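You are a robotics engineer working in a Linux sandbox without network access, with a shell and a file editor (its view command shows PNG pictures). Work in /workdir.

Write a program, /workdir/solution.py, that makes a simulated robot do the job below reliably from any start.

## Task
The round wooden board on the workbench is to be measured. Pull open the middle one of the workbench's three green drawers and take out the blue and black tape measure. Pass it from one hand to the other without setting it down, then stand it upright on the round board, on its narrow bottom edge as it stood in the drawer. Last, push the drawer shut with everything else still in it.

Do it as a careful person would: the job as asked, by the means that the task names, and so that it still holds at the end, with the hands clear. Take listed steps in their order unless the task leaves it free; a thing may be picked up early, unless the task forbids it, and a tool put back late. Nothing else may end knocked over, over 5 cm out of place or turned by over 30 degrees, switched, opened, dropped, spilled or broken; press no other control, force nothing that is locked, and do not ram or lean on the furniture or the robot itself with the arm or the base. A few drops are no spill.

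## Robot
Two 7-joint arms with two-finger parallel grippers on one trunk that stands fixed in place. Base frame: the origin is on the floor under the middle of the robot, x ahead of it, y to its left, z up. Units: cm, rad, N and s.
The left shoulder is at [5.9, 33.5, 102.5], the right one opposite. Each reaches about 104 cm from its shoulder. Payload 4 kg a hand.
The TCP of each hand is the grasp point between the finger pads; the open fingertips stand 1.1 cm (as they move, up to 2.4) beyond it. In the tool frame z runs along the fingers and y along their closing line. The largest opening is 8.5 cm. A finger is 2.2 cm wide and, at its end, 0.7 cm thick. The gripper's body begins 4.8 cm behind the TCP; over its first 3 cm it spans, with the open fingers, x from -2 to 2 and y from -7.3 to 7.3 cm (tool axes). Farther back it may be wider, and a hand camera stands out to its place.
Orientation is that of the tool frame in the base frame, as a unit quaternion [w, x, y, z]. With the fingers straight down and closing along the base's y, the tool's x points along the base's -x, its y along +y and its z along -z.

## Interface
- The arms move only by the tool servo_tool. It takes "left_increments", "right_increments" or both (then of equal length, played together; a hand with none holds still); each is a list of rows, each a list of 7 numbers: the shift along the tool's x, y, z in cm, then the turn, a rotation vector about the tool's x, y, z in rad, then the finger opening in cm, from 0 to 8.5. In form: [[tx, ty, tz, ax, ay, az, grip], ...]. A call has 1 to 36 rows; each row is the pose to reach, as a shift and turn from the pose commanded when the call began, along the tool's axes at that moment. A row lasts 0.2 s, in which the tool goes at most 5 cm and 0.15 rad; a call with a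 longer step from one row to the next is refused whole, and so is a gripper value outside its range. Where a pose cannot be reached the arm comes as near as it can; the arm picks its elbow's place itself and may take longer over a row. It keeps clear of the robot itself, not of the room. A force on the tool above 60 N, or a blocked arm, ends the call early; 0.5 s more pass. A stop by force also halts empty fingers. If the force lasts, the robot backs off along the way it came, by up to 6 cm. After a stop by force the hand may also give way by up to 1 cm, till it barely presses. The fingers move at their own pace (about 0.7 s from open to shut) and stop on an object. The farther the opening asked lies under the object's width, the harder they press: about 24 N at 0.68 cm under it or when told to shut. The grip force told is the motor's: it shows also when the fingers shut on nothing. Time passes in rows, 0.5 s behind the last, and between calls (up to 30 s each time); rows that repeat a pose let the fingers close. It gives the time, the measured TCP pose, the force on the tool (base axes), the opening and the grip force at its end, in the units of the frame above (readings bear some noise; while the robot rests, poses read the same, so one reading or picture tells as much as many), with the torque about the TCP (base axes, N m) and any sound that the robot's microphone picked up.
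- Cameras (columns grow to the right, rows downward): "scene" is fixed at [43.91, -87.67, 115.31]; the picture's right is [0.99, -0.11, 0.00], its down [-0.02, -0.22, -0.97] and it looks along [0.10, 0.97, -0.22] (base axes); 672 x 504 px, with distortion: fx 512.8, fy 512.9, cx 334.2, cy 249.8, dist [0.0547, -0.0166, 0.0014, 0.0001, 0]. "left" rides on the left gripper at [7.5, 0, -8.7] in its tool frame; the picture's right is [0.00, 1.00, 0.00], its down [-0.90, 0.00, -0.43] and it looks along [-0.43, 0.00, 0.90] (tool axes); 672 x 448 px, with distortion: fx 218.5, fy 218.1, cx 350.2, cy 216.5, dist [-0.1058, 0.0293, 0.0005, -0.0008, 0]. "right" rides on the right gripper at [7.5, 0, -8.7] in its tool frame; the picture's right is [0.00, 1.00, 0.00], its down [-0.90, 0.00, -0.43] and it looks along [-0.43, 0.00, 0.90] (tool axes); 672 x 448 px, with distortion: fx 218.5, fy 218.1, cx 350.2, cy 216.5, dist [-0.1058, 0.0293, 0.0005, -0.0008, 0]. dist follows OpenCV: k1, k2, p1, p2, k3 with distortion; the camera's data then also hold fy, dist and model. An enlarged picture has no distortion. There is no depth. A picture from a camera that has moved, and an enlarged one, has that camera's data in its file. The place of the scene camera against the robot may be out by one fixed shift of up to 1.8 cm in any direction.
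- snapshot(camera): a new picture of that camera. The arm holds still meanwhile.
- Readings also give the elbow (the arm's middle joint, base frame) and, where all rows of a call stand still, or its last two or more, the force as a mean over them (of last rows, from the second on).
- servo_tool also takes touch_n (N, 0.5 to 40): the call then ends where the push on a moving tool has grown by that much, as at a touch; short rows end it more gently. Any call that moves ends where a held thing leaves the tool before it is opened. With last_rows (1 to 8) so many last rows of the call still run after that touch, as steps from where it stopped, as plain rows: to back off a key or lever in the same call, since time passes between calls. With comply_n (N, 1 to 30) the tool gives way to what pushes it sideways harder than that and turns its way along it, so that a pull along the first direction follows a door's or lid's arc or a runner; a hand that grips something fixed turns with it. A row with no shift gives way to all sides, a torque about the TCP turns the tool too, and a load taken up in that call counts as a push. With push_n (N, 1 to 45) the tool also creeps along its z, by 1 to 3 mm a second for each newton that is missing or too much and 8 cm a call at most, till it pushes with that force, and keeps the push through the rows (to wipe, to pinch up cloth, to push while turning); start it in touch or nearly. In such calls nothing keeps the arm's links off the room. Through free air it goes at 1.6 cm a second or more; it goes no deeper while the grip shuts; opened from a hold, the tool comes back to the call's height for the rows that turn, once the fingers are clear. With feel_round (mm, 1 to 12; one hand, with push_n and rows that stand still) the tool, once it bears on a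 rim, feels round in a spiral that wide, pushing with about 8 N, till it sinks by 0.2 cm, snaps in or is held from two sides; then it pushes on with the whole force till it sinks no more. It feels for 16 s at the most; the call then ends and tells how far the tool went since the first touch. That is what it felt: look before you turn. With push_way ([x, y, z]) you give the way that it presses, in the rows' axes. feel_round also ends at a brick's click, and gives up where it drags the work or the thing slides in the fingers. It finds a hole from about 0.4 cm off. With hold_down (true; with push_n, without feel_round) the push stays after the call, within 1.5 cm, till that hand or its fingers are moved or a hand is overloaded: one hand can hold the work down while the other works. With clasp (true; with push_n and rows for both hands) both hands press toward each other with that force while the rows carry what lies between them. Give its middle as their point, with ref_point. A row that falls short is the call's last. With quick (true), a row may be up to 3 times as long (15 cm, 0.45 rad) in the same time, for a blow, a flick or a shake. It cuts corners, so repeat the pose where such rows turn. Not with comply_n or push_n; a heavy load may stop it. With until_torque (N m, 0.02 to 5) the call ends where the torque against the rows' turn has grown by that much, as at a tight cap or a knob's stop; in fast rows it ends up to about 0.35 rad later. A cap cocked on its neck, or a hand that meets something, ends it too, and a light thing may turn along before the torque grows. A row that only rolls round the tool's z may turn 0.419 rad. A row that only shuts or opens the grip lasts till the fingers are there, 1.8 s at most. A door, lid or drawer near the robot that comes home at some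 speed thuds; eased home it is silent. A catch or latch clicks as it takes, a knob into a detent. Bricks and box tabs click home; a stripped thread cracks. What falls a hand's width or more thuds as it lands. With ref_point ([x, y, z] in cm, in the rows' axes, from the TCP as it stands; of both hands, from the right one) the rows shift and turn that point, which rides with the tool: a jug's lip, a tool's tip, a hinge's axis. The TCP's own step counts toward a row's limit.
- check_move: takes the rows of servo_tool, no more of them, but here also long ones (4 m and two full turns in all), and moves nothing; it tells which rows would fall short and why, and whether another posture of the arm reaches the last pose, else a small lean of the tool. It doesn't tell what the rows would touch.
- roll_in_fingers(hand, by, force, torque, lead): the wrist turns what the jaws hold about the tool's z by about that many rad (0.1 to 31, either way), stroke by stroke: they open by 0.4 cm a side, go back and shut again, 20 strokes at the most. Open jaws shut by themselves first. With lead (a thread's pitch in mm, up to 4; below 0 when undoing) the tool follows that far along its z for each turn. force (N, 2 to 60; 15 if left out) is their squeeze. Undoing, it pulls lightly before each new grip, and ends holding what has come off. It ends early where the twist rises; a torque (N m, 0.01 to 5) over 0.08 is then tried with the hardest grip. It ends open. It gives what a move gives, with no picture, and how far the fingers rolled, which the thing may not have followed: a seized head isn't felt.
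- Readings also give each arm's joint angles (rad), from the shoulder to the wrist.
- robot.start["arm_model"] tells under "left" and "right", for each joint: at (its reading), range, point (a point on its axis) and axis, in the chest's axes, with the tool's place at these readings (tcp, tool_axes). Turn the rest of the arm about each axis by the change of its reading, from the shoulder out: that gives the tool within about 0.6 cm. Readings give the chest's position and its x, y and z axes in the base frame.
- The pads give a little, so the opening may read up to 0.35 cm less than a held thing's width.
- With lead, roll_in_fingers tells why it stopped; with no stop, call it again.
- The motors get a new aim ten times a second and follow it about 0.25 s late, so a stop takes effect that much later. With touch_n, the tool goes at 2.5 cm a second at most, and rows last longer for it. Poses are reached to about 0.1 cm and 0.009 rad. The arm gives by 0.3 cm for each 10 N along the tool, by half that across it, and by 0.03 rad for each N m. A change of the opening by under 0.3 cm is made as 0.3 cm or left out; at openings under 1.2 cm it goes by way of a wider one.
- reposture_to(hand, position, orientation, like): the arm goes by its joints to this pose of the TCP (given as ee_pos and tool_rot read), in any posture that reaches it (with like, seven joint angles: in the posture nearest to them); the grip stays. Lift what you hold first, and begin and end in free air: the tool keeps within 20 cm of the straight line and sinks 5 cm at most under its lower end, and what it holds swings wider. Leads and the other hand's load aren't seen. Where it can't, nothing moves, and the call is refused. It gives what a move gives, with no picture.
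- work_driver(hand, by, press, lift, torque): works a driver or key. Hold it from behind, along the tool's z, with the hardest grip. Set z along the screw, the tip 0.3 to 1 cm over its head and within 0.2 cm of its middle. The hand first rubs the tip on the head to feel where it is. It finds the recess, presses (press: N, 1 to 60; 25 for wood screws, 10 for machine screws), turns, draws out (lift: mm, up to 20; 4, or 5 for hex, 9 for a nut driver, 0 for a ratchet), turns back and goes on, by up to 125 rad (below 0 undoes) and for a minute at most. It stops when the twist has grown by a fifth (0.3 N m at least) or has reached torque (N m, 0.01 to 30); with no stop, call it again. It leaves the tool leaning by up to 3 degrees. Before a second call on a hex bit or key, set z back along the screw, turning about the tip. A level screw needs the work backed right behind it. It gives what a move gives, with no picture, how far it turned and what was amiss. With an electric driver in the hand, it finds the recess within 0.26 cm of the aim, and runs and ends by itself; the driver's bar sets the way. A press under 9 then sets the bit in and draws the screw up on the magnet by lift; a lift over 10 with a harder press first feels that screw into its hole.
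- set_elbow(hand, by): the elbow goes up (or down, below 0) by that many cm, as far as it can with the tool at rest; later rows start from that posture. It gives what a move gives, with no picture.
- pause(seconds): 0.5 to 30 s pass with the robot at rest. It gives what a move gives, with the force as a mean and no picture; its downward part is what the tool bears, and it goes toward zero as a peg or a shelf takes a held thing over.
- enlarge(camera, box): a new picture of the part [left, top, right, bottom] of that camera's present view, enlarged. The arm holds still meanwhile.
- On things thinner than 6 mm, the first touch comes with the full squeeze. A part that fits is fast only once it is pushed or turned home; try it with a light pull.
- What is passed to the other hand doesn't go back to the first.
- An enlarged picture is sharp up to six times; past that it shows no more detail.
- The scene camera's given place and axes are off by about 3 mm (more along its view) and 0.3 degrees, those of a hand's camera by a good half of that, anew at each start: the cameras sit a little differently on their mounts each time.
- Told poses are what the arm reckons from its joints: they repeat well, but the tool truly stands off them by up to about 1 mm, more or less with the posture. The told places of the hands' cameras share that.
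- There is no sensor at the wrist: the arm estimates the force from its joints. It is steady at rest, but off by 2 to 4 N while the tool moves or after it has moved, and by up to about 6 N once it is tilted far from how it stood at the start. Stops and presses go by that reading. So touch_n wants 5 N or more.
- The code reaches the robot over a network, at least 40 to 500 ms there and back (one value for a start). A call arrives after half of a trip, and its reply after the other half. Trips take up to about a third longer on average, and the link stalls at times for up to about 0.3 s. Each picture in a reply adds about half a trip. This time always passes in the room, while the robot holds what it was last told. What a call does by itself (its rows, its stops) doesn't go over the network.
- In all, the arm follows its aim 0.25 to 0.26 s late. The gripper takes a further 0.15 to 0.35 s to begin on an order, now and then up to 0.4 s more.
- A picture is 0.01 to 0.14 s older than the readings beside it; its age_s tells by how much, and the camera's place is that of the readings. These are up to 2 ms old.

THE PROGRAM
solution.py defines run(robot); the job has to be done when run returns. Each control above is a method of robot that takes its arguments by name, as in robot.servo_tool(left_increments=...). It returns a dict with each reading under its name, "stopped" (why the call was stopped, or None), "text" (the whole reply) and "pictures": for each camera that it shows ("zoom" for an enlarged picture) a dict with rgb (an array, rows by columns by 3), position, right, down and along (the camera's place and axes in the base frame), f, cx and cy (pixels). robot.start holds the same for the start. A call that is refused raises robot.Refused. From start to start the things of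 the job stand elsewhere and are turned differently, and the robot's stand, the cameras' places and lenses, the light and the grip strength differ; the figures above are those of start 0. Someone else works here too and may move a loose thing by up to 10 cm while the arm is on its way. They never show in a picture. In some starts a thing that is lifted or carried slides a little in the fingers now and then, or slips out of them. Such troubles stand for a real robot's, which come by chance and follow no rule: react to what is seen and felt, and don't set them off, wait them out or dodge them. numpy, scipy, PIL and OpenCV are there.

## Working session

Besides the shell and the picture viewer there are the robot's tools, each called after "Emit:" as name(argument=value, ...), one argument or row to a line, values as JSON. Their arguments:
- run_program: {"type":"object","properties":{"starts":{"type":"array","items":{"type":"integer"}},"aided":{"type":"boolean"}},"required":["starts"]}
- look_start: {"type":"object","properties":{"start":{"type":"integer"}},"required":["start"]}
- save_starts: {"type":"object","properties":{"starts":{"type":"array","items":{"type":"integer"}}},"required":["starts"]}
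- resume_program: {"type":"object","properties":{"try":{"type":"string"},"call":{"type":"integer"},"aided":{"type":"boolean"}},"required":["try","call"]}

Start 0 reads:
t: 0.0
left_ee_pos: [42.32, 18.1, 110.58]
left_tool_rot: [0.0, -0.001, 1.0, -0.001]
left_force: [0.0, 0.0, 0.0]
left_torque: [0.0, 0.0, 0.0]
left_gripper_width: 8.5
left_grip_force: 0.1
left_joint angles: [-0.119, 0.246, -0.665, 1.436, 0.15, 1.51, 2.601]
left_elbow: [15.71, 34.92, 143.39]
right_ee_pos: [41.98, -18.84, 108.0]
right_tool_rot: [0.0, 0.0, 1.0, 0.001]
right_force: [0.0, 0.0, 0.0]
right_torque: [0.0, 0.0, 0.0]
right_gripper_width: 8.5
right_grip_force: 0.1
right_joint angles: [-0.387, 0.33, -1.045, 1.524, 0.286, 1.452, 2.473]
right_elbow: [17.81, -38.7, 142.48]
chest position: [-0.01, 0.01, 102.48]
chest axes: [[1.0, 0.0004, 0.0], [-0.0004, 1.0, 0.0], [0.0, 0.0, 1.0]]
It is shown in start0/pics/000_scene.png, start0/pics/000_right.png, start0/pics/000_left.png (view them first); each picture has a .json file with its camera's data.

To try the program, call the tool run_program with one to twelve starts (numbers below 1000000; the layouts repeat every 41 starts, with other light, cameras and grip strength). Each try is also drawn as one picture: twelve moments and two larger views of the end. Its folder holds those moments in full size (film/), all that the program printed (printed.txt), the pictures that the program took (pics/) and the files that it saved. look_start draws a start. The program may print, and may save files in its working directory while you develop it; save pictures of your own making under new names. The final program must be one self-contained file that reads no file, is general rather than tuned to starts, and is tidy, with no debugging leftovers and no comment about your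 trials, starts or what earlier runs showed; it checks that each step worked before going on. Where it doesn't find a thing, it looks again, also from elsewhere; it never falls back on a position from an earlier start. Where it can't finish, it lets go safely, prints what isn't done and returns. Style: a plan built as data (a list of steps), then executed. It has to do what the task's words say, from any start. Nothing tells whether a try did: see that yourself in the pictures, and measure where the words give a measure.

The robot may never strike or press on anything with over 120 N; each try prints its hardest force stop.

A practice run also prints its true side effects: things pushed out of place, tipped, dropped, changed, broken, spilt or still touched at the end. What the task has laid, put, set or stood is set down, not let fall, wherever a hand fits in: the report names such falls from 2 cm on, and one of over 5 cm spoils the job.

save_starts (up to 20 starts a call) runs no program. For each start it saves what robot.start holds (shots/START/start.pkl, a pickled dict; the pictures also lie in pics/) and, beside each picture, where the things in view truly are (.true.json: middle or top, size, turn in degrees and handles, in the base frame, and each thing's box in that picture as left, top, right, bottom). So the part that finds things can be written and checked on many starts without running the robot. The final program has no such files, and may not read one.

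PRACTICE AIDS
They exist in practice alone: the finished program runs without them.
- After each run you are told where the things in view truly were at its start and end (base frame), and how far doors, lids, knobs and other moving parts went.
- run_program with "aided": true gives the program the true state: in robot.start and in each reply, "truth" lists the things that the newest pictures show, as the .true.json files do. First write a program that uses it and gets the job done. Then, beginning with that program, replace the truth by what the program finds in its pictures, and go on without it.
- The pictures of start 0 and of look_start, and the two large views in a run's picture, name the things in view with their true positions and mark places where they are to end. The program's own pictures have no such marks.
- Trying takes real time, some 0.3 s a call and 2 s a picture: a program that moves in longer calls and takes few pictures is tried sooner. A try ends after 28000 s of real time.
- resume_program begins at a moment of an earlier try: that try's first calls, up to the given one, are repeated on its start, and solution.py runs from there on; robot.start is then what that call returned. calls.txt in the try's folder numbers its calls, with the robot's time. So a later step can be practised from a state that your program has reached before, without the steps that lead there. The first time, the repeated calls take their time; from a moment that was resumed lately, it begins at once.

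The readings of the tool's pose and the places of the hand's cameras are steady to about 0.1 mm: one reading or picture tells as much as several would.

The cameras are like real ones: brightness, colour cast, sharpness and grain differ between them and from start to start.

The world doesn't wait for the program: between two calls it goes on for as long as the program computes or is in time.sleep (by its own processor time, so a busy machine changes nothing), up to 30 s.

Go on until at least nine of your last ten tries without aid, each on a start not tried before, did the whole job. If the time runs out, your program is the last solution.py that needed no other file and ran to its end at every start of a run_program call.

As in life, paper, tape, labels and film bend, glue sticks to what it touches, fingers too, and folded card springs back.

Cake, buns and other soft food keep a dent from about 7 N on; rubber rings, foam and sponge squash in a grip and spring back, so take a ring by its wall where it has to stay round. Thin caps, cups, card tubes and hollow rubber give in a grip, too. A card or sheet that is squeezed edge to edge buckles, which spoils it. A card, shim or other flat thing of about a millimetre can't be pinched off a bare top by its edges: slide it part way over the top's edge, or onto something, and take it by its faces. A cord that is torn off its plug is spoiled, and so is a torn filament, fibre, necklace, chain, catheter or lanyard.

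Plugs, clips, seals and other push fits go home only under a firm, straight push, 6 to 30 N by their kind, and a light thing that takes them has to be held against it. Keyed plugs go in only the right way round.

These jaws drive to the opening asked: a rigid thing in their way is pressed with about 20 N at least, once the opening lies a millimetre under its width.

```bash
cd /workdir; ls -laR . | head -50; cat start0/pics/*.json; nproc; free -g; python3 -c "import cv2, scipy, numpy; print(cv2.__version__, scipy.__version__, numpy.__version__)"
```

```text
.:
total 16
drwxr-xr-x  4 agent agent 4096 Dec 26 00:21 .
drwxr-xr-x 22 root  root  4096 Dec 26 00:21 ..
drwxr-xr-x  2 agent agent 4096 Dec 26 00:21 pics
drwxr-xr-x  3 agent agent 4096 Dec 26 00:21 start0

./pics:
total 8
drwxr-xr-x 2 agent agent 4096 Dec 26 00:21 .
drwxr-xr-x 4 agent agent 4096 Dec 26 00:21 ..

./start0:
total 12
drwxr-xr-x 3 agent agent 4096 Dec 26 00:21 .
drwxr-xr-x 4 agent agent 4096 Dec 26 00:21 ..
drwxr-xr-x 2 agent agent 4096 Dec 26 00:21 pics

./start0/pics:
total 1252
drwxr-xr-x 2 agent agent   4096 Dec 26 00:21 .
drwxr-xr-x 3 agent agent   4096 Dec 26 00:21 ..
-rw-r--r-- 1 agent agent    274 Jan  1  1970 000_left.json
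-rw-r--r-- 1 agent agent 366445 Jan  1  1970 000_left.png
-rw-r--r-- 1 agent agent    275 Jan  1  1970 000_right.json
-rw-r--r-- 1 agent agent 390820 Jan  1  1970 000_right.png
-rw-r--r-- 1 agent agent    275 Jan  1  1970 000_scene.json
-rw-r--r-- 1 agent agent 498806 Jan  1  1970 000_scene.png
{"position": [34.75, 18.15, 119.19], "right": [-0.0002, 1.0, -0.0022], "down": [0.9023, 0.0011, 0.4311], "along": [0.4311, -0.0018, -0.9023], "f": 218.5, "cx": 350.2, "cy": 216.5, "fy": 218.1, "dist": [-0.1058, 0.0293, 0.0005, -0.0008, 0], "model": "radial", "age_s": 0.041}{"position": [34.54, -18.85, 116.69], "right": [0.0009, 1.0, -0.0005], "down": [0.9018, -0.0006, 0.4321], "along": [0.4321, -0.0008, -0.9018], "f": 218.5, "cx": 350.2, "cy": 216.5, "fy": 218.1, "dist": [-0.1058, 0.0293, 0.0005, -0.0008, 0], "model": "radial", "age_s": 0.021}{"position": [43.91, -87.67, 115.31], "right": [0.9943, -0.1063, 0.0], "down": [-0.0237, -0.2214, -0.9749], "along": [0.1036, 0.9694, -0.2227], "f": 512.8, "cx": 334.2, "cy": 249.8, "fy": 512.9, "dist": [0.0547, -0.0166, 0.0014, 0.0001, 0], "model": "radial", "age_s": 0.076}2
               total        used        free      shared  buff/cache   available
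Mem:               3           0           3           0           0           3
Swap:              0           0           0
4.12.0 1.16.1 2.3.5
```

View /workdir/start0/pics/000_scene.png

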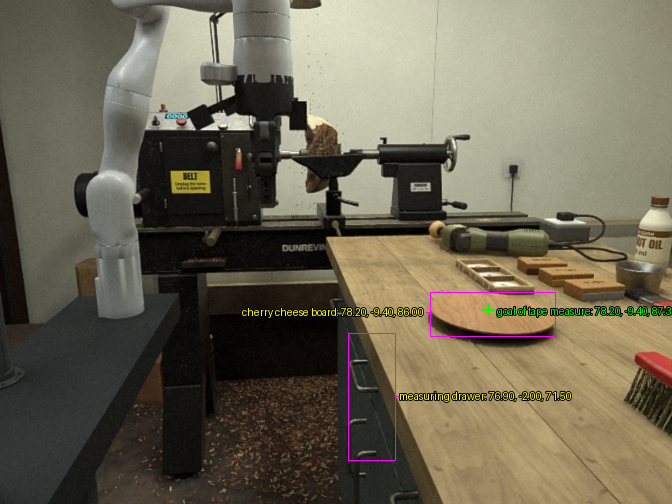

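View /workdir/start0/pics/000_right.png

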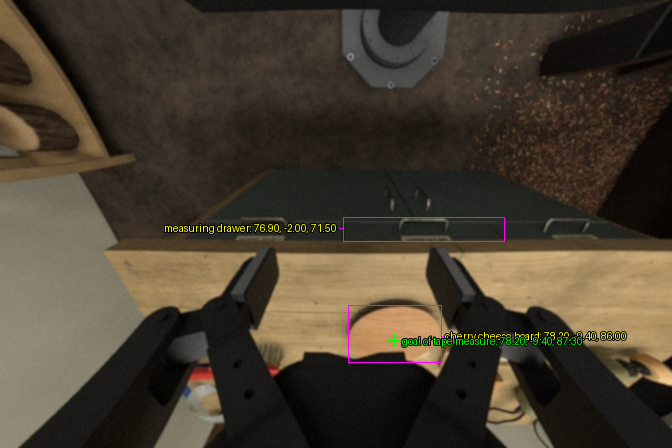

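View /workdir/start0/pics/000_left.png

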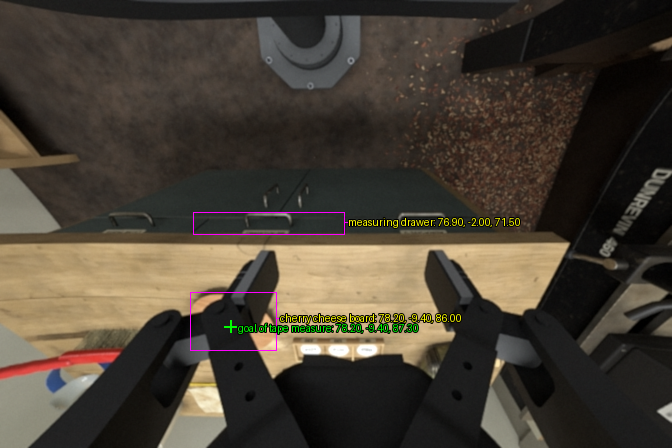

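Emit:
save_starts(
  starts=[0,1,2,3,4,5,6,7,8,9,10,11,12,13,14,15,16,17,18,19],
)

```text
shots/0: start.pkl, pics/000_scene.true.json, pics/000_right.true.json, pics/000_left.true.json
shots/1: start.pkl, 
shots/2: start.pkl, pics/000_scene.true.json, pics/000_right.true.json, pics/000_left.true.json
shots/3: start.pkl, pics/000_scene.true.json, pics/000_right.true.json, pics/000_left.true.json
shots/4: start.pkl, pics/000_scene.true.json, pics/000_right.true.json, pics/000_left.true.json
shots/5: start.pkl, pics/000_scene.true.json, pics/000_right.true.json, pics/000_left.true.json
shots/6: start.pkl, pics/000_scene.true.json, pics/000_right.true.json, pics/000_left.true.json
shots/7: start.pkl, 
shots/8: start.pkl, pics/000_scene.true.json, pics/000_right.true.json, pics/000_left.true.json
shots/9: start.pkl, pics/000_scene.true.json, pics/000_right.true.json, pics/000_left.true.json
shots/10: start.pkl, pics/000_scene.true.json, pics/000_right.true.json, pics/000_left.true.json
shots/11: start.pkl, 
shots/12: start.pkl, pics/000_scene.true.json, pics/000_right.true.json, pics/000_left.true.json
shots/13: start.pkl, pics/000_scene.true.json, pics/000_right.true.json, pics/000_left.true.json
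shots/14: start.pkl, pics/000_scene.true.json, pics/000_right.true.json, pics/000_left.true.json
shots/15: start.pkl, pics/000_scene.true.json, pics/000_right.true.json, pics/000_left.true.json
shots/16: start.pkl, 
shots/17: start.pkl, pics/000_scene.true.json, pics/000_right.true.json, pics/000_left.true.json
shots/18: start.pkl, pics/000_scene.true.json, pics/000_right.true.json, pics/000_left.true.json
shots/19: start.pkl, pics/000_scene.true.json, pics/000_right.true.json, pics/000_left.true.json
```

```bash
cd /workdir; ls -R shots/0 shots/1; cat shots/0/pics/*.true.json; python3 -c "
import pickle
s=pickle.load(open('shots/0/start.pkl','rb'))
for k,v in s.items():
    if k=='pictures':
        for c,p in v.items(): print(c,{a:(b if a!='rgb' else b.shape) for a,b in p.items()})
    else: print(k,repr(v))
s=pickle.load(open('shots/1/start.pkl','rb'))
print(s.keys(), s['text'])
"
```

```text
shots/0:
pics
start.pkl

shots/0/pics:
000_left.json
000_left.png
000_left.true.json
000_right.json
000_right.png
000_right.true.json
000_scene.json
000_scene.png
000_scene.true.json

shots/1:
pics
start.pkl

shots/1/pics:
000_left.json
000_left.png
000_right.json
000_right.png
000_scene.json
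000_scene.png
{"time_s": 0.0, "things": [{"name": "measuring drawer", "centre": [76.9, -2.0, 71.5], "handles": [[56.3, -2.0, 72.5]], "moves": "slides", "axis": [-1.0, 0.0, 0.0], "now": 0.0, "shut_open": [0.0, 32.0], "box": [193, 212, 344, 234]}, {"name": "cherry cheese board", "centre": [78.2, -9.4, 86.0], "size": [19.8, 19.8, 2.0], "yaw": 77.0, "tilt": 0, "foot_top_z": [85.0, 87.0], "box": [190, 292, 276, 350]}]}{"time_s": 0.0, "things": [{"name": "measuring drawer", "centre": [76.9, -2.0, 71.5], "handles": [[56.3, -2.0, 72.5]], "moves": "slides", "axis": [-1.0, 0.0, 0.0], "now": 0.0, "shut_open": [0.0, 32.0], "box": [343, 217, 504, 241]}, {"name": "cherry cheese board", "centre": [78.2, -9.4, 86.0], "size": [19.8, 19.8, 2.0], "yaw": 77.0, "tilt": 0, "foot_top_z": [85.0, 87.0], "box": [348, 305, 441, 362]}]}{"time_s": 0.0, "things": [{"name": "measuring drawer", "centre": [76.9, -2.0, 71.5], "handles": [[56.3, -2.0, 72.5]], "moves": "slides", "axis": [-1.0, 0.0, 0.0], "now": 0.0, "shut_open": [0.0, 32.0], "box": [348, 333, 395, 460]}, {"name": "cherry cheese board", "centre": [78.2, -9.4, 86.0], "size": [19.8, 19.8, 2.0], "yaw": 77.0, "tilt": 0, "foot_top_z": [85.0, 87.0], "box": [430, 292, 555, 336]}]}stopped None
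text 't: 0.0\nleft_ee_pos: [42.32, 18.1, 110.58]\nleft_tool_rot: [0.0, -0.001, 1.0, -0.001]\nleft_force: [0.0, 0.0, 0.0]\nleft_torque: [0.0, 0.0, 0.0]\nleft_gripper_width: 8.5\nleft_grip_force: 0.1\nleft_joint angles: [-0.119, 0.246, -0.665, 1.436, 0.15, 1.51, 2.601]\nleft_elbow: [15.71, 34.92, 143.39]\nright_ee_pos: [41.98, -18.84, 108.0]\nright_tool_rot: [0.0, 0.0, 1.0, 0.001]\nright_force: [0.0, 0.0, 0.0]\nright_torque: [0.0, 0.0, 0.0]\nright_gripper_width: 8.5\nright_grip_force: 0.1\nright_joint angles: [-0.387, 0.33, -1.045, 1.524, 0.286, 1.452, 2.473]\nright_elbow: [17.81, -38.7, 142.48]\nchest position: [-0.01, 0.01, 102.48]\nchest axes: [[1.0, 0.0004, 0.0], [-0.0004, 1.0, 0.0], [0.0, 0.0, 1.0]]'
t 0.0
left_ee_pos [42.32, 18.1, 110.58]
left_tool_rot [0.0, -0.001, 1.0, -0.001]
left_force [0.0, 0.0, 0.0]
left_torque [0.0, 0.0, 0.0]
left_gripper_width 8.5
left_grip_force 0.1
left_joint angles [-0.119, 0.246, -0.665, 1.436, 0.15, 1.51, 2.601]
left_elbow [15.71, 34.92, 143.39]
right_ee_pos [41.98, -18.84, 108.0]
right_tool_rot [0.0, 0.0, 1.0, 0.001]
right_force [0.0, 0.0, 0.0]
right_torque [0.0, 0.0, 0.0]
right_gripper_width 8.5
right_grip_force 0.1
right_joint angles [-0.387, 0.33, -1.045, 1.524, 0.286, 1.452, 2.473]
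right_elbow [17.81, -38.7, 142.48]
chest position [-0.01, 0.01, 102.48]
chest axes [[1.0, 0.0004, 0.0], [-0.0004, 1.0, 0.0], [0.0, 0.0, 1.0]]
scene {'position': array([ 43.91, -87.67, 115.31]), 'right': array([ 0.9943, -0.1063,  0.    ]), 'down': array([-0.0237, -0.2214, -0.9749]), 'along': array([ 0.1036,  0.9694, -0.2227]), 'f': 512.8, 'cx': 334.2, 'cy': 249.8, 'fy': 512.9, 'dist': array([ 0.0547, -0.0166,  0.0014,  0.0001,  0.    ]), 'model': 'radial', 'age_s': 0.076, 'rgb': (504, 672, 3)}
right {'position': array([ 34.54, -18.85, 116.69]), 'right': array([ 9.e-04,  1.e+00, -5.e-04]), 'down': array([ 9.018e-01, -6.000e-04,  4.321e-01]), 'along': array([ 4.321e-01, -8.000e-04, -9.018e-01]), 'f': 218.5, 'cx': 350.2, 'cy': 216.5, 'fy': 218.1, 'dist': array([-0.1058,  0.0293,  0.0005, -0.0008,  0.    ]), 'model': 'radial', 'age_s': 0.021, 'rgb': (448, 672, 3)}
left {'position': array([ 34.75,  18.15, 119.19]), 'right': array([-2.0e-04,  1.0e+00, -2.2e-03]), 'down': array([0.9023, 0.0011, 0.4311]), 'along': array([ 0.4311, -0.0018, -0.9023]), 'f': 218.5, 'cx': 350.2, 'cy': 216.5, 'fy': 218.1, 'dist': array([-0.1058,  0.0293,  0.0005, -0.0008,  0.    ]), 'model': 'radial', 'age_s': 0.041, 'rgb': (448, 672, 3)}
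arm_model {'left': {'at': [-0.11903, 0.24696, -0.66549, 1.4371, 0.15097, 1.50936, 2.59967], 'range': [[-3.05433, 3.05433], [-2.19911, 2.19911], [-3.05433, 3.05433], [0.03491, 2.53073], [-3.05433, 3.05433], [-2.04204, 2.04204], [-3.05433, 3.05433]], 'point': [[6.0, 33.0, -12.84], [5.94, 33.53, 0.0], [10.97, 34.78, 20.4], [15.75, 34.84, 40.9], [33.27, 23.59, 39.72], [42.32, 18.13, 39.07], [42.31, 18.1, 22.32]], 'axis': [[0.0, 0.0, -1.0], [-0.1187, 0.9929, 0.0], [0.2427, 0.029, 0.9697], [0.5011, 0.8521, -0.1509], [0.8556, -0.514, -0.0612], [0.515, 0.8572, -0.0009], [-0.0003, -0.0009, -1.0]], 'slides': [False, False, False, False, False, False, False], 'tcp': [42.3, 18.08, 8.12], 'tool_axes': [[-1.0, -0.0009, 0.0003], [-0.0009, 1.0, -0.0009], [-0.0003, -0.0009, -1.0]]}, 'right': {'at': [-0.38694, 0.33022, -1.04545, 1.52297, 0.28606, 1.45211, 2.47278], 'range': [[-3.05433, 3.05433], [-2.19911, 2.19911], [-3.05433, 3.05433], [0.03491, 2.53073], [-3.05433, 3.05433], [-2.04204, 2.04204], [-3.05433, 3.05433]], 'point': [[6.0, -33.0, -12.84], [5.8, -33.5, 0.0], [11.87, -36.66, 19.9], [17.83, -38.74, 39.98], [33.71, -25.42, 37.72], [41.95, -18.89, 36.48], [41.95, -18.86, 19.73]], 'axis': [[0.0, 0.0, 1.0], [0.3774, 0.926, 0.0], [-0.3002, 0.1224, -0.946], [-0.5686, 0.7733, 0.2805], [-0.7793, -0.6156, 0.1171], [-0.6198, 0.7848, 0.0002], [-0.0009, -0.0009, 1.0]], 'slides': [False, False, False, False, False, False, False], 'tcp': [41.97, -18.84, 5.53], 'tool_axes': [[-1.0, 0.0003, -0.0009], [0.0003, 1.0, 0.0009], [0.0009, 0.0009, -1.0]]}}
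dict_keys(['stopped', 'text', 't', 'left_ee_pos', 'left_tool_rot', 'left_force', 'left_torque', 'left_gripper_width', 'left_grip_force', 'left_joint angles', 'left_elbow', 'right_ee_pos', 'right_tool_rot', 'right_force', 'right_torque', 'right_gripper_width', 'right_grip_force', 'right_joint angles', 'right_elbow', 'chest position', 'chest axes', 'pictures', 'arm_model']) t: 0.0
left_ee_pos: [48.77, 23.79, 106.23]
left_tool_rot: [-0.001, -0.001, 1.0, 0.0]
left_force: [0.0, 0.0, 0.0]
left_torque: [0.0, 0.0, 0.0]
left_gripper_width: 8.52
left_grip_force: 0.1
left_joint angles: [-0.283, 0.401, -0.745, 1.414, 0.271, 1.433, 2.681]
left_elbow: [21.21, 38.2, 141.42]
right_ee_pos: [42.94, -16.48, 115.11]
right_tool_rot: [0.001, -0.001, 1.0, 0.0]
right_force: [0.0, 0.0, 0.0]
right_torque: [0.0, 0.0, 0.0]
right_gripper_width: 8.52
right_grip_force: 0.1
right_joint angles: [-0.005, 0.267, -0.595, 1.258, 0.148, 1.66, 2.583]
right_elbow: [16.7, -33.7, 143.19]
chest position: [0.01, -0.01, 102.49]
chest axes: [[1.0, 0.0004, 0.0], [-0.0004, 1.0, 0.0], [0.0, 0.0, 1.0]]
```

Emit:
save_starts(
  starts=[20,21,22,23,24,25,26,27,28,29,30,31,32,33,34,35,36,37,38,39],
)

```text
shots/20: start.pkl, pics/000_scene.true.json, pics/000_right.true.json, pics/000_left.true.json
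shots/21: start.pkl, pics/000_scene.true.json, pics/000_right.true.json, pics/000_left.true.json
shots/22: start.pkl, 
shots/23: start.pkl, pics/000_scene.true.json, pics/000_right.true.json, pics/000_left.true.json
shots/24: start.pkl, pics/000_scene.true.json, pics/000_right.true.json, pics/000_left.true.json
shots/25: start.pkl, pics/000_scene.true.json, pics/000_right.true.json, pics/000_left.true.json
shots/26: start.pkl, 
shots/27: start.pkl, pics/000_scene.true.json, pics/000_right.true.json, pics/000_left.true.json
shots/28: start.pkl, pics/000_scene.true.json, pics/000_right.true.json, pics/000_left.true.json
shots/29: start.pkl, pics/000_scene.true.json, pics/000_right.true.json, pics/000_left.true.json
shots/30: start.pkl, pics/000_scene.true.json, pics/000_right.true.json, pics/000_left.true.json
shots/31: start.pkl, pics/000_scene.true.json, pics/000_right.true.json, pics/000_left.true.json
shots/32: start.pkl, pics/000_scene.true.json, pics/000_right.true.json, pics/000_left.true.json
shots/33: start.pkl, pics/000_scene.true.json, pics/000_right.true.json, pics/000_left.true.json
shots/34: start.pkl, pics/000_scene.true.json, pics/000_right.true.json, pics/000_left.true.json
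shots/35: start.pkl, 
shots/36: start.pkl, pics/000_scene.true.json, pics/000_right.true.json, pics/000_left.true.json
shots/37: start.pkl, pics/000_scene.true.json, pics/000_right.true.json, pics/000_left.true.json
shots/38: start.pkl, pics/000_scene.true.json, pics/000_right.true.json, pics/000_left.true.json
shots/39: start.pkl, 
```

```bash
cd /workdir; cat > summ.py <<'E'
import pickle,json,os,numpy as np
from PIL import Image
for i in range(41):
    if not os.path.exists(f'shots/{i}'): continue
    s=pickle.load(open(f'shots/{i}/start.pkl','rb'))
    th={}
    for c in ['scene','left','right']:
        f=f'shots/{i}/pics/000_{c}.true.json'
        if os.path.exists(f):
            for t in json.load(open(f))['things']: th[t['name']]=t
    print(i,s['left_ee_pos'],s['right_ee_pos'],s['pictures']['scene']['position'],s['pictures']['scene']['along'], s['pictures']['left']['f'])
    for n,t in th.items(): print('     ',n,{k:v for k,v in t.items() if k not in('name','box','moves','now','tilt')})
E
python3 summ.py
```

```text
0 [42.32, 18.1, 110.58] [41.98, -18.84, 108.0] [ 43.91 -87.67 115.31] [ 0.1036  0.9694 -0.2227] 218.5
      measuring drawer {'centre': [76.9, -2.0, 71.5], 'handles': [[56.3, -2.0, 72.5]], 'axis': [-1.0, 0.0, 0.0], 'shut_open': [0.0, 32.0]}
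      cherry cheese board {'centre': [78.2, -9.4, 86.0], 'size': [19.8, 19.8, 2.0], 'yaw': 77.0, 'foot_top_z': [85.0, 87.0]}
1 [48.77, 23.79, 106.23] [42.94, -16.48, 115.11] [ -0.59 -73.43 107.77] [ 0.6554  0.74   -0.1508] 218.5
2 [43.08, 16.12, 110.43] [40.31, -22.14, 111.41] [ -11.98 -112.92  126.41] [ 0.4498  0.8604 -0.2395] 218.5
      measuring drawer {'centre': [71.9, 3.0, 71.5], 'handles': [[51.3, 3.0, 72.5]], 'axis': [-1.0, 0.0, 0.0], 'shut_open': [0.0, 32.0]}
      cherry cheese board {'centre': [93.5, -12.5, 86.0], 'size': [19.8, 19.8, 2.0], 'yaw': 90.0, 'foot_top_z': [85.0, 87.0]}
3 [43.66, 14.4, 112.31] [37.88, -26.12, 114.54] [ 46.78  86.16 119.04] [-0.0079 -0.9685 -0.2489] 218.5
      measuring drawer {'centre': [71.9, -2.0, 71.5], 'handles': [[51.3, -2.0, 72.5]], 'axis': [-1.0, 0.0, 0.0], 'shut_open': [0.0, 32.0]}
      cherry cheese board {'centre': [90.4, -17.9, 86.0], 'size': [19.8, 19.8, 2.0], 'yaw': 5.0, 'foot_top_z': [85.0, 87.0]}
4 [46.45, 28.24, 104.9] [43.51, -14.79, 114.51] [  44.65 -115.    136.7 ] [ 0.0921  0.9419 -0.3231] 218.5
      measuring drawer {'centre': [76.9, 8.0, 71.5], 'handles': [[56.3, 8.0, 72.5]], 'axis': [-1.0, 0.0, 0.0], 'shut_open': [0.0, 32.0]}
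      cherry cheese board {'centre': [85.3, -4.9, 86.0], 'size': [19.8, 19.8, 2.0], 'yaw': 104.0, 'foot_top_z': [85.0, 87.0]}
5 [43.05, 16.22, 114.56] [40.98, -20.79, 112.71] [ 18.64 -85.09 111.95] [ 0.3525  0.9185 -0.1791] 218.5
      measuring drawer {'centre': [81.9, 3.0, 71.5], 'handles': [[61.3, 3.0, 72.5]], 'axis': [-1.0, 0.0, 0.0], 'shut_open': [0.0, 32.0]}
      cherry cheese board {'centre': [90.2, -11.1, 86.0], 'size': [19.8, 19.8, 2.0], 'yaw': 68.0, 'foot_top_z': [85.0, 87.0]}
6 [40.43, 21.9, 112.09] [43.07, -16.02, 112.01] [ 51.88  87.91 124.49] [ 0.0122 -0.9506 -0.3101] 218.5
      measuring drawer {'centre': [81.9, 3.0, 71.5], 'handles': [[61.3, 3.0, 72.5]], 'axis': [-1.0, 0.0, 0.0], 'shut_open': [0.0, 32.0]}
      cherry cheese board {'centre': [89.1, -3.8, 86.0], 'size': [19.8, 19.8, 2.0], 'yaw': 98.0, 'foot_top_z': [85.0, 87.0]}
7 [48.65, 24.1, 106.1] [42.68, -16.98, 111.53] [  -7.78 -111.95  130.43] [ 0.4602  0.845  -0.2726] 218.5
8 [42.9, 16.51, 106.32] [40.88, -21.15, 108.25] [ -0.29 -80.64 108.37] [ 0.5558  0.8171 -0.1533] 218.5
      measuring drawer {'centre': [71.9, 3.0, 71.5], 'handles': [[51.3, 3.0, 72.5]], 'axis': [-1.0, 0.0, 0.0], 'shut_open': [0.0, 32.0]}
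      cherry cheese board {'centre': [80.5, -13.5, 86.0], 'size': [19.8, 19.8, 2.0], 'yaw': 177.0, 'foot_top_z': [85.0, 87.0]}
9 [43.11, 15.93, 109.72] [42.14, -18.36, 108.15] [  0.36 -72.67 128.75] [ 0.6754  0.6427 -0.3617] 218.5
      measuring drawer {'centre': [81.9, -2.0, 71.5], 'handles': [[61.3, -2.0, 72.5]], 'axis': [-1.0, 0.0, 0.0], 'shut_open': [0.0, 32.0]}
      cherry cheese board {'centre': [93.6, -16.6, 86.0], 'size': [19.8, 19.8, 2.0], 'yaw': 151.0, 'foot_top_z': [85.0, 87.0]}
10 [40.76, 21.31, 114.35] [37.0, -7.02, 113.77] [ 55.96 -77.82 130.07] [ 0.0342  0.9331 -0.3579] 218.5
      measuring drawer {'centre': [76.9, 13.0, 71.5], 'handles': [[56.3, 13.0, 72.5]], 'axis': [-1.0, 0.0, 0.0], 'shut_open': [0.0, 32.0]}
      cherry cheese board {'centre': [92.1, 1.2, 86.0], 'size': [19.8, 19.8, 2.0], 'yaw': -1.0, 'foot_top_z': [85.0, 87.0]}
11 [47.77, 35.22, 111.18] [45.32, -7.71, 109.66] [ 18.14 -76.69 110.93] [ 0.4665  0.8658 -0.1811] 218.5
12 [49.93, 21.65, 106.26] [42.92, -16.44, 111.28] [ 59.26 -83.73 120.89] [ 0.0066  0.961  -0.2764] 218.5
      measuring drawer {'centre': [81.9, 3.0, 71.5], 'handles': [[61.3, 3.0, 72.5]], 'axis': [-1.0, 0.0, 0.0], 'shut_open': [0.0, 32.0]}
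      cherry cheese board {'centre': [83.2, -5.6, 86.0], 'size': [19.8, 19.8, 2.0], 'yaw': -23.0, 'foot_top_z': [85.0, 87.0]}
13 [45.83, -4.17, 115.37] [42.94, -45.74, 107.04] [-29.39 -89.67 128.7 ] [ 0.8521  0.3955 -0.3428] 218.5
      measuring drawer {'centre': [63.6, -52.2, 71.5], 'handles': [[49.0, -37.7, 72.5]], 'axis': [-0.71, 0.71, 0.0], 'shut_open': [0.0, 32.0]}
      cherry cheese board {'centre': [65.3, -77.6, 86.0], 'size': [19.8, 19.8, 2.0], 'yaw': -137.0, 'foot_top_z': [85.0, 87.0]}
      sanding disc {'centre': [78.7, -53.5, 85.6], 'size': [5.2, 5.2, 0.1], 'yaw': -127.0, 'foot_top_z': [85.6, 85.7]}
14 [45.19, 30.23, 111.01] [43.26, -15.39, 106.71] [ 84.81  85.96 112.6 ] [-0.2705 -0.9233 -0.2727] 218.5
      measuring drawer {'centre': [95.4, 0.8, 71.5], 'handles': [[80.8, 15.3, 72.5]], 'axis': [-0.71, 0.71, 0.0], 'shut_open': [0.0, 32.0]}
      cherry cheese board {'centre': [92.5, -19.1, 86.0], 'size': [19.8, 19.8, 2.0], 'yaw': 36.0, 'foot_top_z': [85.0, 87.0]}
      hand brush {'centre': [69.0, -39.2, 88.9], 'size': [28.4, 3.6, 7.8], 'yaw': 47.0, 'foot_top_z': [85.0, 92.8], 'handles': [[63.2, -45.4, 91.3]]}
      lathe parts drawer {'centre': [69.1, -25.5, 71.5], 'handles': [[54.5, -11.0, 72.5]], 'axis': [-0.71, 0.71, 0.0], 'shut_open': [0.0, 32.0]}
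15 [37.2, 5.48, 114.2] [43.14, -33.14, 106.85] [ 22.99 -94.89 107.35] [ 0.3681  0.9191 -0.1406] 218.5
      measuring drawer {'centre': [71.9, -7.0, 71.5], 'handles': [[51.3, -7.0, 72.5]], 'axis': [-1.0, 0.0, 0.0], 'shut_open': [0.0, 32.0]}
      cherry cheese board {'centre': [71.1, -19.3, 86.0], 'size': [19.8, 19.8, 2.0], 'yaw': 89.0, 'foot_top_z': [85.0, 87.0]}
16 [44.69, 30.94, 105.14] [36.54, -8.96, 114.04] [ 47.35 103.26 120.11] [ 0.0099 -0.9671 -0.2543] 218.5
17 [40.48, 21.81, 111.05] [44.17, -12.9, 109.95] [ 20.88  76.88 127.93] [ 0.3344 -0.8664 -0.3709] 218.5
      measuring drawer {'centre': [86.9, 8.0, 71.5], 'handles': [[66.3, 8.0, 72.5]], 'axis': [-1.0, 0.0, 0.0], 'shut_open': [0.0, 32.0]}
      cherry cheese board {'centre': [89.5, -2.6, 86.0], 'size': [19.8, 19.8, 2.0], 'yaw': -99.0, 'foot_top_z': [85.0, 87.0]}
18 [43.57, 14.83, 105.05] [46.2, -28.66, 110.4] [ 25.6  -91.51 133.23] [ 0.3959  0.831  -0.3908] 218.5
      measuring drawer {'centre': [71.9, -2.0, 71.5], 'handles': [[51.3, -2.0, 72.5]], 'axis': [-1.0, 0.0, 0.0], 'shut_open': [0.0, 32.0]}
      cherry cheese board {'centre': [93.5, -17.5, 86.0], 'size': [19.8, 19.8, 2.0], 'yaw': 90.0, 'foot_top_z': [85.0, 87.0]}
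      hand brush {'centre': [81.5, -48.9, 88.9], 'size': [28.4, 3.6, 7.8], 'yaw': 92.0, 'foot_top_z': [85.0, 92.8], 'handles': [[81.8, -57.4, 91.3]]}
      sanding disc {'centre': [83.5, 7.8, 85.6], 'size': [5.2, 5.2, 0.1], 'yaw': -82.0, 'foot_top_z': [85.6, 85.7]}
      disc tray {'centre': [83.5, 15.0, 85.9], 'size': [22.5, 8.0, 1.8], 'yaw': 90.0, 'foot_top_z': [85.0, 86.8]}
19 [40.5, 21.79, 113.01] [42.91, -16.47, 114.65] [  1.55  74.42 114.43] [ 0.5606 -0.7902 -0.2477] 218.5
      measuring drawer {'centre': [81.9, 13.0, 71.5], 'handles': [[61.3, 13.0, 72.5]], 'axis': [-1.0, 0.0, 0.0], 'shut_open': [0.0, 32.0]}
      cherry cheese board {'centre': [86.1, -6.7, 86.0], 'size': [19.8, 19.8, 2.0], 'yaw': 79.0, 'foot_top_z': [85.0, 87.0]}
20 [44.02, 13.41, 106.92] [42.22, -18.24, 111.84] [ 55.73 -88.58 129.42] [-0.0776  0.9312 -0.356 ] 218.5
      measuring drawer {'centre': [76.9, 3.0, 71.5], 'handles': [[56.3, 3.0, 72.5]], 'axis': [-1.0, 0.0, 0.0], 'shut_open': [0.0, 32.0]}
      cherry cheese board {'centre': [77.6, -13.2, 86.0], 'size': [19.8, 19.8, 2.0], 'yaw': 60.0, 'foot_top_z': [85.0, 87.0]}
21 [42.96, 16.31, 113.17] [43.15, -15.78, 108.51] [  0.95  72.38 117.7 ] [ 0.4937 -0.8172 -0.2975] 218.5
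      measuring drawer {'centre': [71.9, 3.0, 71.5], 'handles': [[51.3, 3.0, 72.5]], 'axis': [-1.0, 0.0, 0.0], 'shut_open': [0.0, 32.0]}
      cherry cheese board {'centre': [75.0, -12.1, 86.0], 'size': [19.8, 19.8, 2.0], 'yaw': -67.0, 'foot_top_z': [85.0, 87.0]}
22 [49.67, 21.98, 104.61] [41.57, -19.53, 113.6] [ -8.47  69.81 111.83] [ 0.6511 -0.7207 -0.2379] 218.5
23 [39.06, 24.26, 111.7] [37.0, -6.71, 114.2] [  5.23 -64.97 125.8 ] [ 0.5015  0.8005 -0.3281] 218.5
      measuring drawer {'centre': [76.9, 13.0, 71.5], 'handles': [[56.3, 13.0, 72.5]], 'axis': [-1.0, 0.0, 0.0], 'shut_open': [0.0, 32.0]}
      cherry cheese board {'centre': [85.7, -0.2, 86.0], 'size': [19.8, 19.8, 2.0], 'yaw': 76.0, 'foot_top_z': [85.0, 87.0]}
24 [46.97, 27.36, 106.98] [42.95, -16.35, 114.81] [ 42.98 -80.04 123.15] [ 0.1322  0.9451 -0.2988] 218.5
      measuring drawer {'centre': [76.9, 8.0, 71.5], 'handles': [[56.3, 8.0, 72.5]], 'axis': [-1.0, 0.0, 0.0], 'shut_open': [0.0, 32.0]}
      cherry cheese board {'centre': [86.0, -2.4, 86.0], 'size': [19.8, 19.8, 2.0], 'yaw': -2.0, 'foot_top_z': [85.0, 87.0]}
25 [47.93, 25.59, 108.39] [42.98, -16.46, 111.08] [ 50.52  94.15 123.13] [-0.0018 -0.9568 -0.2908] 218.5
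      measuring drawer {'centre': [76.9, 8.0, 71.5], 'handles': [[56.3, 8.0, 72.5]], 'axis': [-1.0, 0.0, 0.0], 'shut_open': [0.0, 32.0]}
      cherry cheese board {'centre': [89.9, -6.6, 86.0], 'size': [19.8, 19.8, 2.0], 'yaw': -151.0, 'foot_top_z': [85.0, 87.0]}
26 [39.9, 43.78, 112.81] [36.99, 6.65, 102.34] [121.29 -65.41 124.24] [-0.5968  0.7699 -0.2261] 218.5
27 [39.68, 23.17, 109.48] [45.17, -8.53, 109.46] [ 35.57 -82.82 111.37] [ 0.1899  0.9675 -0.1667] 218.5
      measuring drawer {'centre': [71.9, 13.0, 71.5], 'handles': [[51.3, 13.0, 72.5]], 'axis': [-1.0, 0.0, 0.0], 'shut_open': [0.0, 32.0]}
      cherry cheese board {'centre': [91.2, 1.8, 86.0], 'size': [19.8, 19.8, 2.0], 'yaw': -90.0, 'foot_top_z': [85.0, 87.0]}
28 [37.25, 5.42, 115.07] [44.67, -31.01, 105.39] [ 18.25 -87.88 124.59] [ 0.4177  0.8491 -0.3233] 218.5
      measuring drawer {'centre': [71.9, -2.0, 71.5], 'handles': [[51.3, -2.0, 72.5]], 'axis': [-1.0, 0.0, 0.0], 'shut_open': [0.0, 32.0]}
      cherry cheese board {'centre': [70.3, -21.4, 86.0], 'size': [19.8, 19.8, 2.0], 'yaw': 90.0, 'foot_top_z': [85.0, 87.0]}
      hand brush {'centre': [81.5, -48.9, 88.9], 'size': [28.4, 3.6, 7.8], 'yaw': 92.0, 'foot_top_z': [85.0, 92.8], 'handles': [[81.8, -57.4, 91.3]]}
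      lathe parts drawer {'centre': [71.9, -39.2, 71.5], 'handles': [[51.3, -39.2, 72.5]], 'axis': [-1.0, 0.0, 0.0], 'shut_open': [0.0, 32.0]}
29 [39.75, 23.17, 111.93] [44.78, -10.45, 111.43] [ 39.94  93.75 130.33] [ 0.0472 -0.9284 -0.3686] 218.5
      measuring drawer {'centre': [71.9, 13.0, 71.5], 'handles': [[51.3, 13.0, 72.5]], 'axis': [-1.0, 0.0, 0.0], 'shut_open': [0.0, 32.0]}
      cherry cheese board {'centre': [88.3, -4.9, 86.0], 'size': [19.8, 19.8, 2.0], 'yaw': 1.0, 'foot_top_z': [85.0, 87.0]}
30 [41.12, 20.54, 113.92] [36.26, -10.07, 114.26] [ 17.59 -74.57 116.31] [ 0.3643  0.9007 -0.2367] 218.5
      measuring drawer {'centre': [76.9, 8.0, 71.5], 'handles': [[56.3, 8.0, 72.5]], 'axis': [-1.0, 0.0, 0.0], 'shut_open': [0.0, 32.0]}
      cherry cheese board {'centre': [81.1, -3.1, 86.0], 'size': [19.8, 19.8, 2.0], 'yaw': -179.0, 'foot_top_z': [85.0, 87.0]}
31 [43.24, 15.67, 108.03] [41.31, -20.25, 110.26] [  9.18 -79.32 132.77] [ 0.5302  0.752  -0.3915] 218.5
      measuring drawer {'centre': [71.9, 3.0, 71.5], 'handles': [[51.3, 3.0, 72.5]], 'axis': [-1.0, 0.0, 0.0], 'shut_open': [0.0, 32.0]}
      cherry cheese board {'centre': [88.5, -10.0, 86.0], 'size': [19.8, 19.8, 2.0], 'yaw': -164.0, 'foot_top_z': [85.0, 87.0]}
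32 [38.48, 25.18, 114.94] [44.93, -9.65, 112.4] [ 39.96  93.86 129.  ] [ 0.0405 -0.9325 -0.359 ] 218.5
      measuring drawer {'centre': [71.9, 13.0, 71.5], 'handles': [[51.3, 13.0, 72.5]], 'axis': [-1.0, 0.0, 0.0], 'shut_open': [0.0, 32.0]}
      cherry cheese board {'centre': [82.8, -1.9, 86.0], 'size': [19.8, 19.8, 2.0], 'yaw': 148.0, 'foot_top_z': [85.0, 87.0]}
33 [45.97, 29.01, 108.01] [43.24, -15.56, 108.0] [ 21.17 -79.86 114.65] [ 0.3098  0.9294 -0.2003] 218.5
      measuring drawer {'centre': [76.9, 13.0, 71.5], 'handles': [[56.3, 13.0, 72.5]], 'axis': [-1.0, 0.0, 0.0], 'shut_open': [0.0, 32.0]}
      cherry cheese board {'centre': [93.6, -3.0, 86.0], 'size': [19.8, 19.8, 2.0], 'yaw': 81.0, 'foot_top_z': [85.0, 87.0]}
34 [41.41, 20.01, 109.82] [40.36, -22.1, 109.22] [ -2.84  73.94 117.2 ] [ 0.438  -0.8615 -0.2567] 218.5
      measuring drawer {'centre': [71.9, 3.0, 71.5], 'handles': [[51.3, 3.0, 72.5]], 'axis': [-1.0, 0.0, 0.0], 'shut_open': [0.0, 32.0]}
      cherry cheese board {'centre': [87.9, -11.8, 86.0], 'size': [19.8, 19.8, 2.0], 'yaw': -89.0, 'foot_top_z': [85.0, 87.0]}
35 [46.22, 28.55, 106.05] [44.22, -12.32, 111.08] [  7.03 -71.55 118.43] [ 0.5559  0.7903 -0.2578] 218.5
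36 [44.86, 10.28, 107.73] [44.92, -30.63, 105.9] [ -14.01 -124.    119.59] [ 0.4462  0.8747 -0.189 ] 218.5
      measuring drawer {'centre': [71.9, -7.0, 71.5], 'handles': [[51.3, -7.0, 72.5]], 'axis': [-1.0, 0.0, 0.0], 'shut_open': [0.0, 32.0]}
      cherry cheese board {'centre': [87.7, -21.6, 86.0], 'size': [19.8, 19.8, 2.0], 'yaw': 53.0, 'foot_top_z': [85.0, 87.0]}
      hand brush {'centre': [81.5, -53.9, 88.9], 'size': [28.4, 3.6, 7.8], 'yaw': 92.0, 'foot_top_z': [85.0, 92.8], 'handles': [[81.8, -62.4, 91.3]]}
      sanding disc {'centre': [83.5, 10.0, 85.6], 'size': [5.2, 5.2, 0.1], 'yaw': -91.0, 'foot_top_z': [85.6, 85.7]}
      disc tray {'centre': [83.5, 10.0, 85.9], 'size': [22.5, 8.0, 1.8], 'yaw': 90.0, 'foot_top_z': [85.0, 86.8]}
37 [44.43, 11.57, 112.7] [40.43, -21.98, 113.48] [ 27.36 -88.18 110.92] [ 0.2081  0.9622 -0.1759] 218.5
      measuring drawer {'centre': [71.9, -2.0, 71.5], 'handles': [[51.3, -2.0, 72.5]], 'axis': [-1.0, 0.0, 0.0], 'shut_open': [0.0, 32.0]}
      cherry cheese board {'centre': [71.5, -10.6, 86.0], 'size': [19.8, 19.8, 2.0], 'yaw': -172.0, 'foot_top_z': [85.0, 87.0]}
38 [40.54, 21.66, 113.92] [44.31, -12.44, 107.4] [ -10.39 -106.66  111.94] [ 0.4533  0.8806 -0.1378] 218.5
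      measuring drawer {'centre': [71.9, 8.0, 71.5], 'handles': [[51.3, 8.0, 72.5]], 'axis': [-1.0, 0.0, 0.0], 'shut_open': [0.0, 32.0]}
      cherry cheese board {'centre': [72.5, -2.7, 86.0], 'size': [19.8, 19.8, 2.0], 'yaw': -46.0, 'foot_top_z': [85.0, 87.0]}
39 [49.87, 38.61, 107.67] [44.7, -10.74, 109.58] [  38.54 -102.88  142.64] [ 0.0901  0.9209 -0.3793] 218.5
```

Emit:
save_starts(
  starts=[40],
)

```text
shots/40: start.pkl, pics/000_scene.true.json, pics/000_right.true.json, pics/000_left.true.json
```

```bash
cd /workdir; cat > mont.py <<'E'
import sys
from PIL import Image, ImageDraw
def mont(files,out,cols=3,w=672,labels=None):
    ims=[Image.open(f).convert('RGB') if isinstance(f,str) else Image.fromarray(f) for f in files]
    ims=[im.resize((w,int(im.height*w/im.width)),Image.LANCZOS) for im in ims]
    h=max(i.height for i in ims)
    rows=(len(ims)+cols-1)//cols
    M=Image.new('RGB',(cols*w,rows*h))
    for k,im in enumerate(ims):
        if labels: ImageDraw.Draw(im).text((4,4),str(labels[k]),fill=(255,255,0))
        M.paste(im,((k%cols)*w,(k//cols)*h))
    M.save(out)
if __name__=='__main__':
    mont(sys.argv[4:],sys.argv[1],int(sys.argv[2]),int(sys.argv[3]),[f.replace('/pics','')[-40:] for f in sys.argv[4:]])
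E
python3 mont.py m.png 3 560 $(for i in 13 14 26 1; do for c in scene left right; do echo shots/$i/pics/000_$c.png; done; done)
```

```text
(no output)
```

View /workdir/m.png

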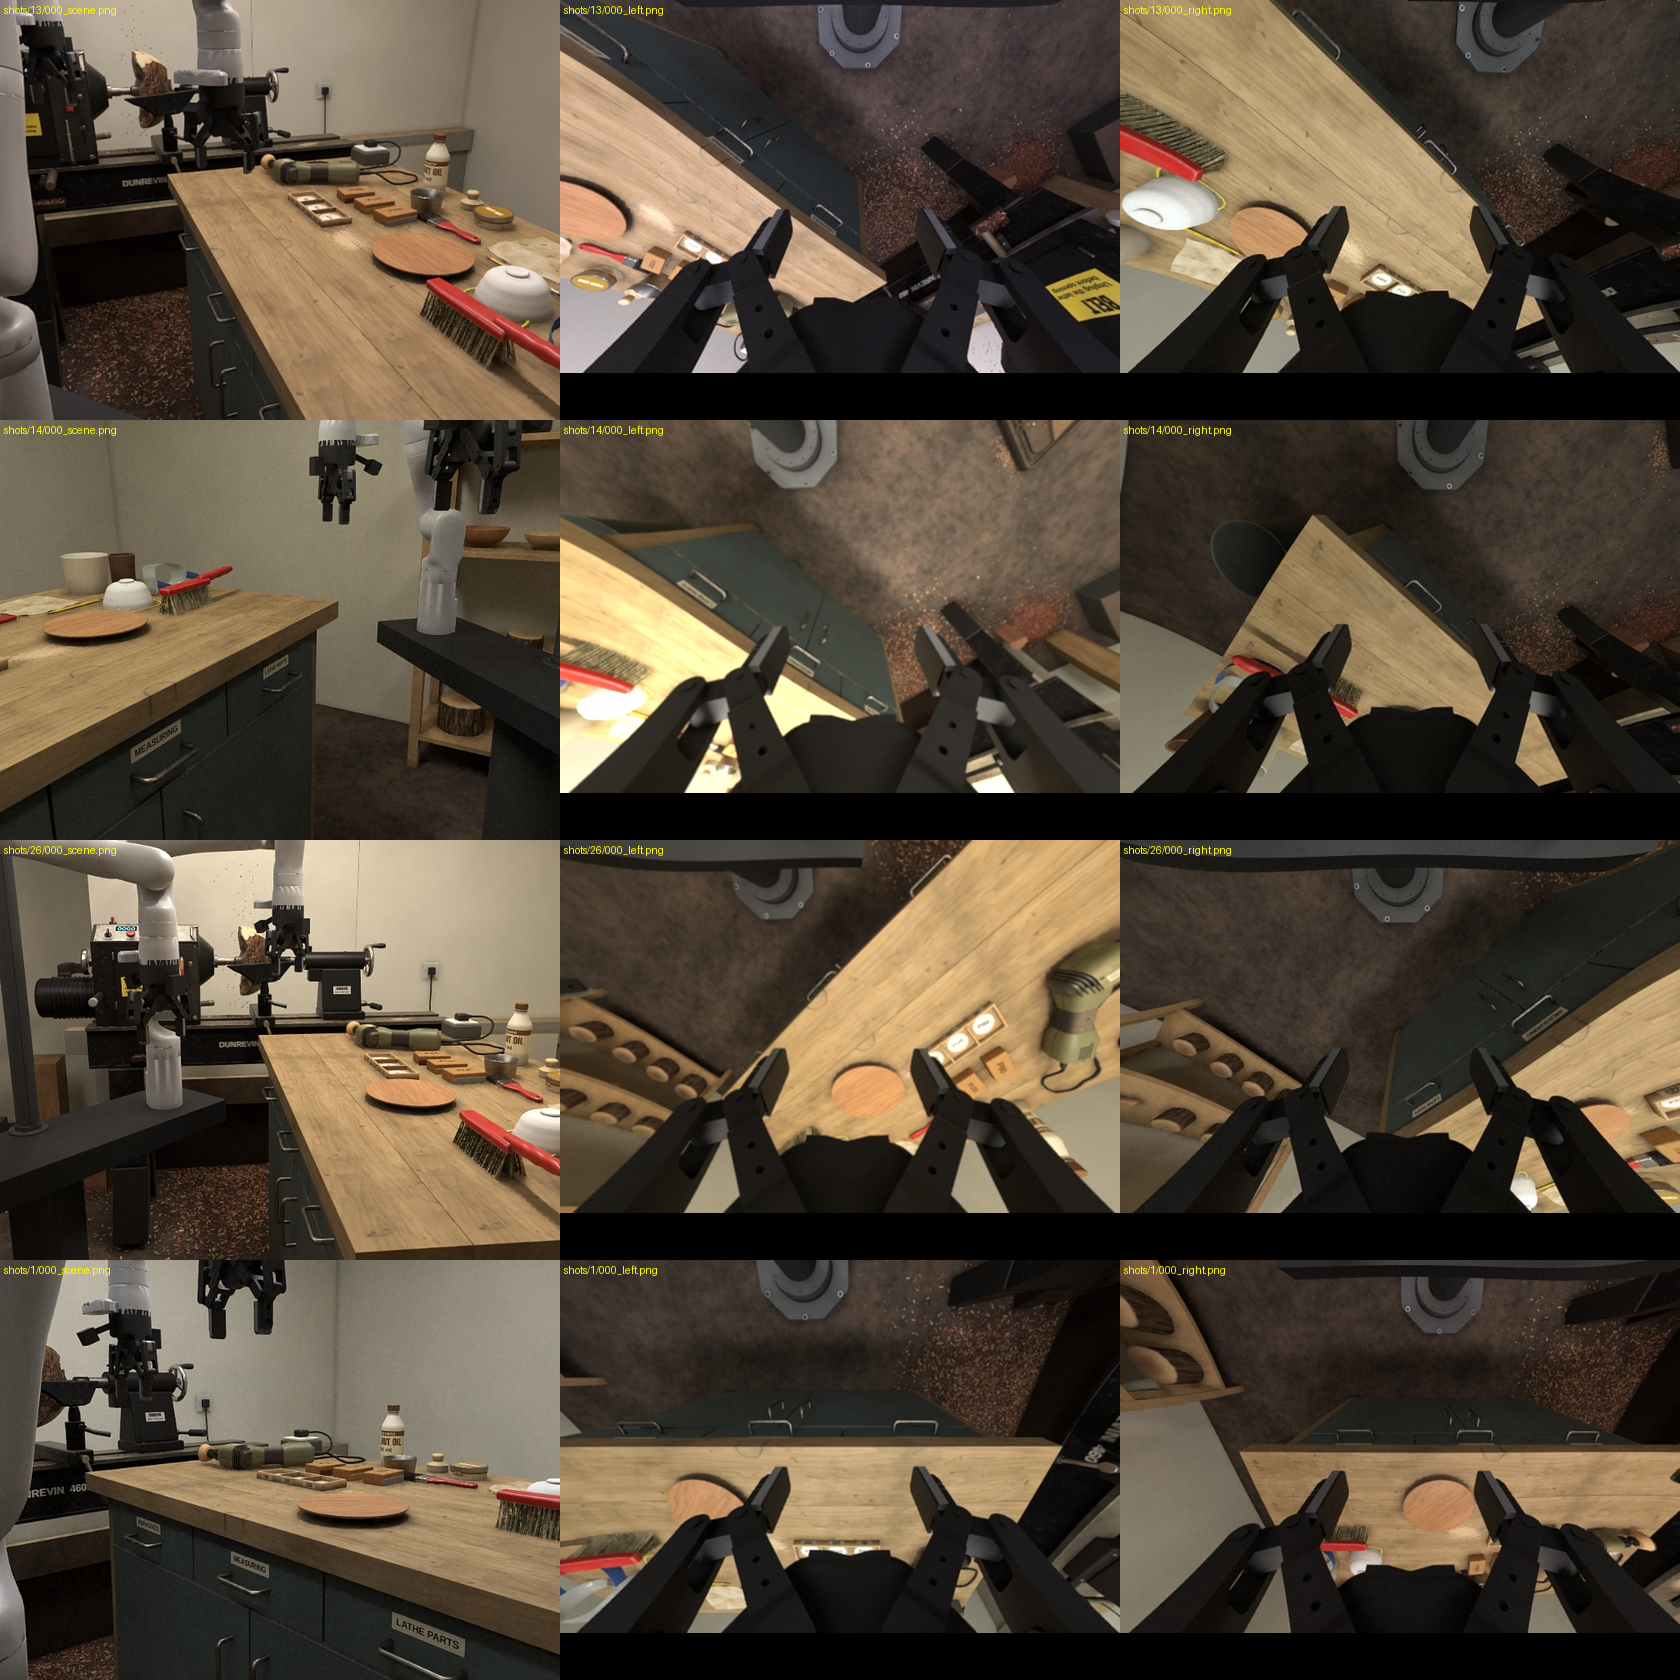

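```bash
cd /workdir; python3 summ.py | tail -4; python3 mont.py m.png 4 420 $(for i in 7 11 16 22 35 39 40 28; do for c in scene left ; do echo shots/$i/pics/000_$c.png; done; done)
```

```text
39 [49.87, 38.61, 107.67] [44.7, -10.74, 109.58] [  38.54 -102.88  142.64] [ 0.0901  0.9209 -0.3793] 218.5
40 [40.58, 21.58, 110.7] [41.21, -20.36, 111.35] [ -2.35  76.35 115.89] [ 0.5526 -0.7935 -0.2549] 218.5
      measuring drawer {'centre': [71.9, 8.0, 71.5], 'handles': [[51.3, 8.0, 72.5]], 'axis': [-1.0, 0.0, 0.0], 'shut_open': [0.0, 32.0]}
      cherry cheese board {'centre': [87.7, -9.8, 86.0], 'size': [19.8, 19.8, 2.0], 'yaw': -94.0, 'foot_top_z': [85.0, 87.0]}
```

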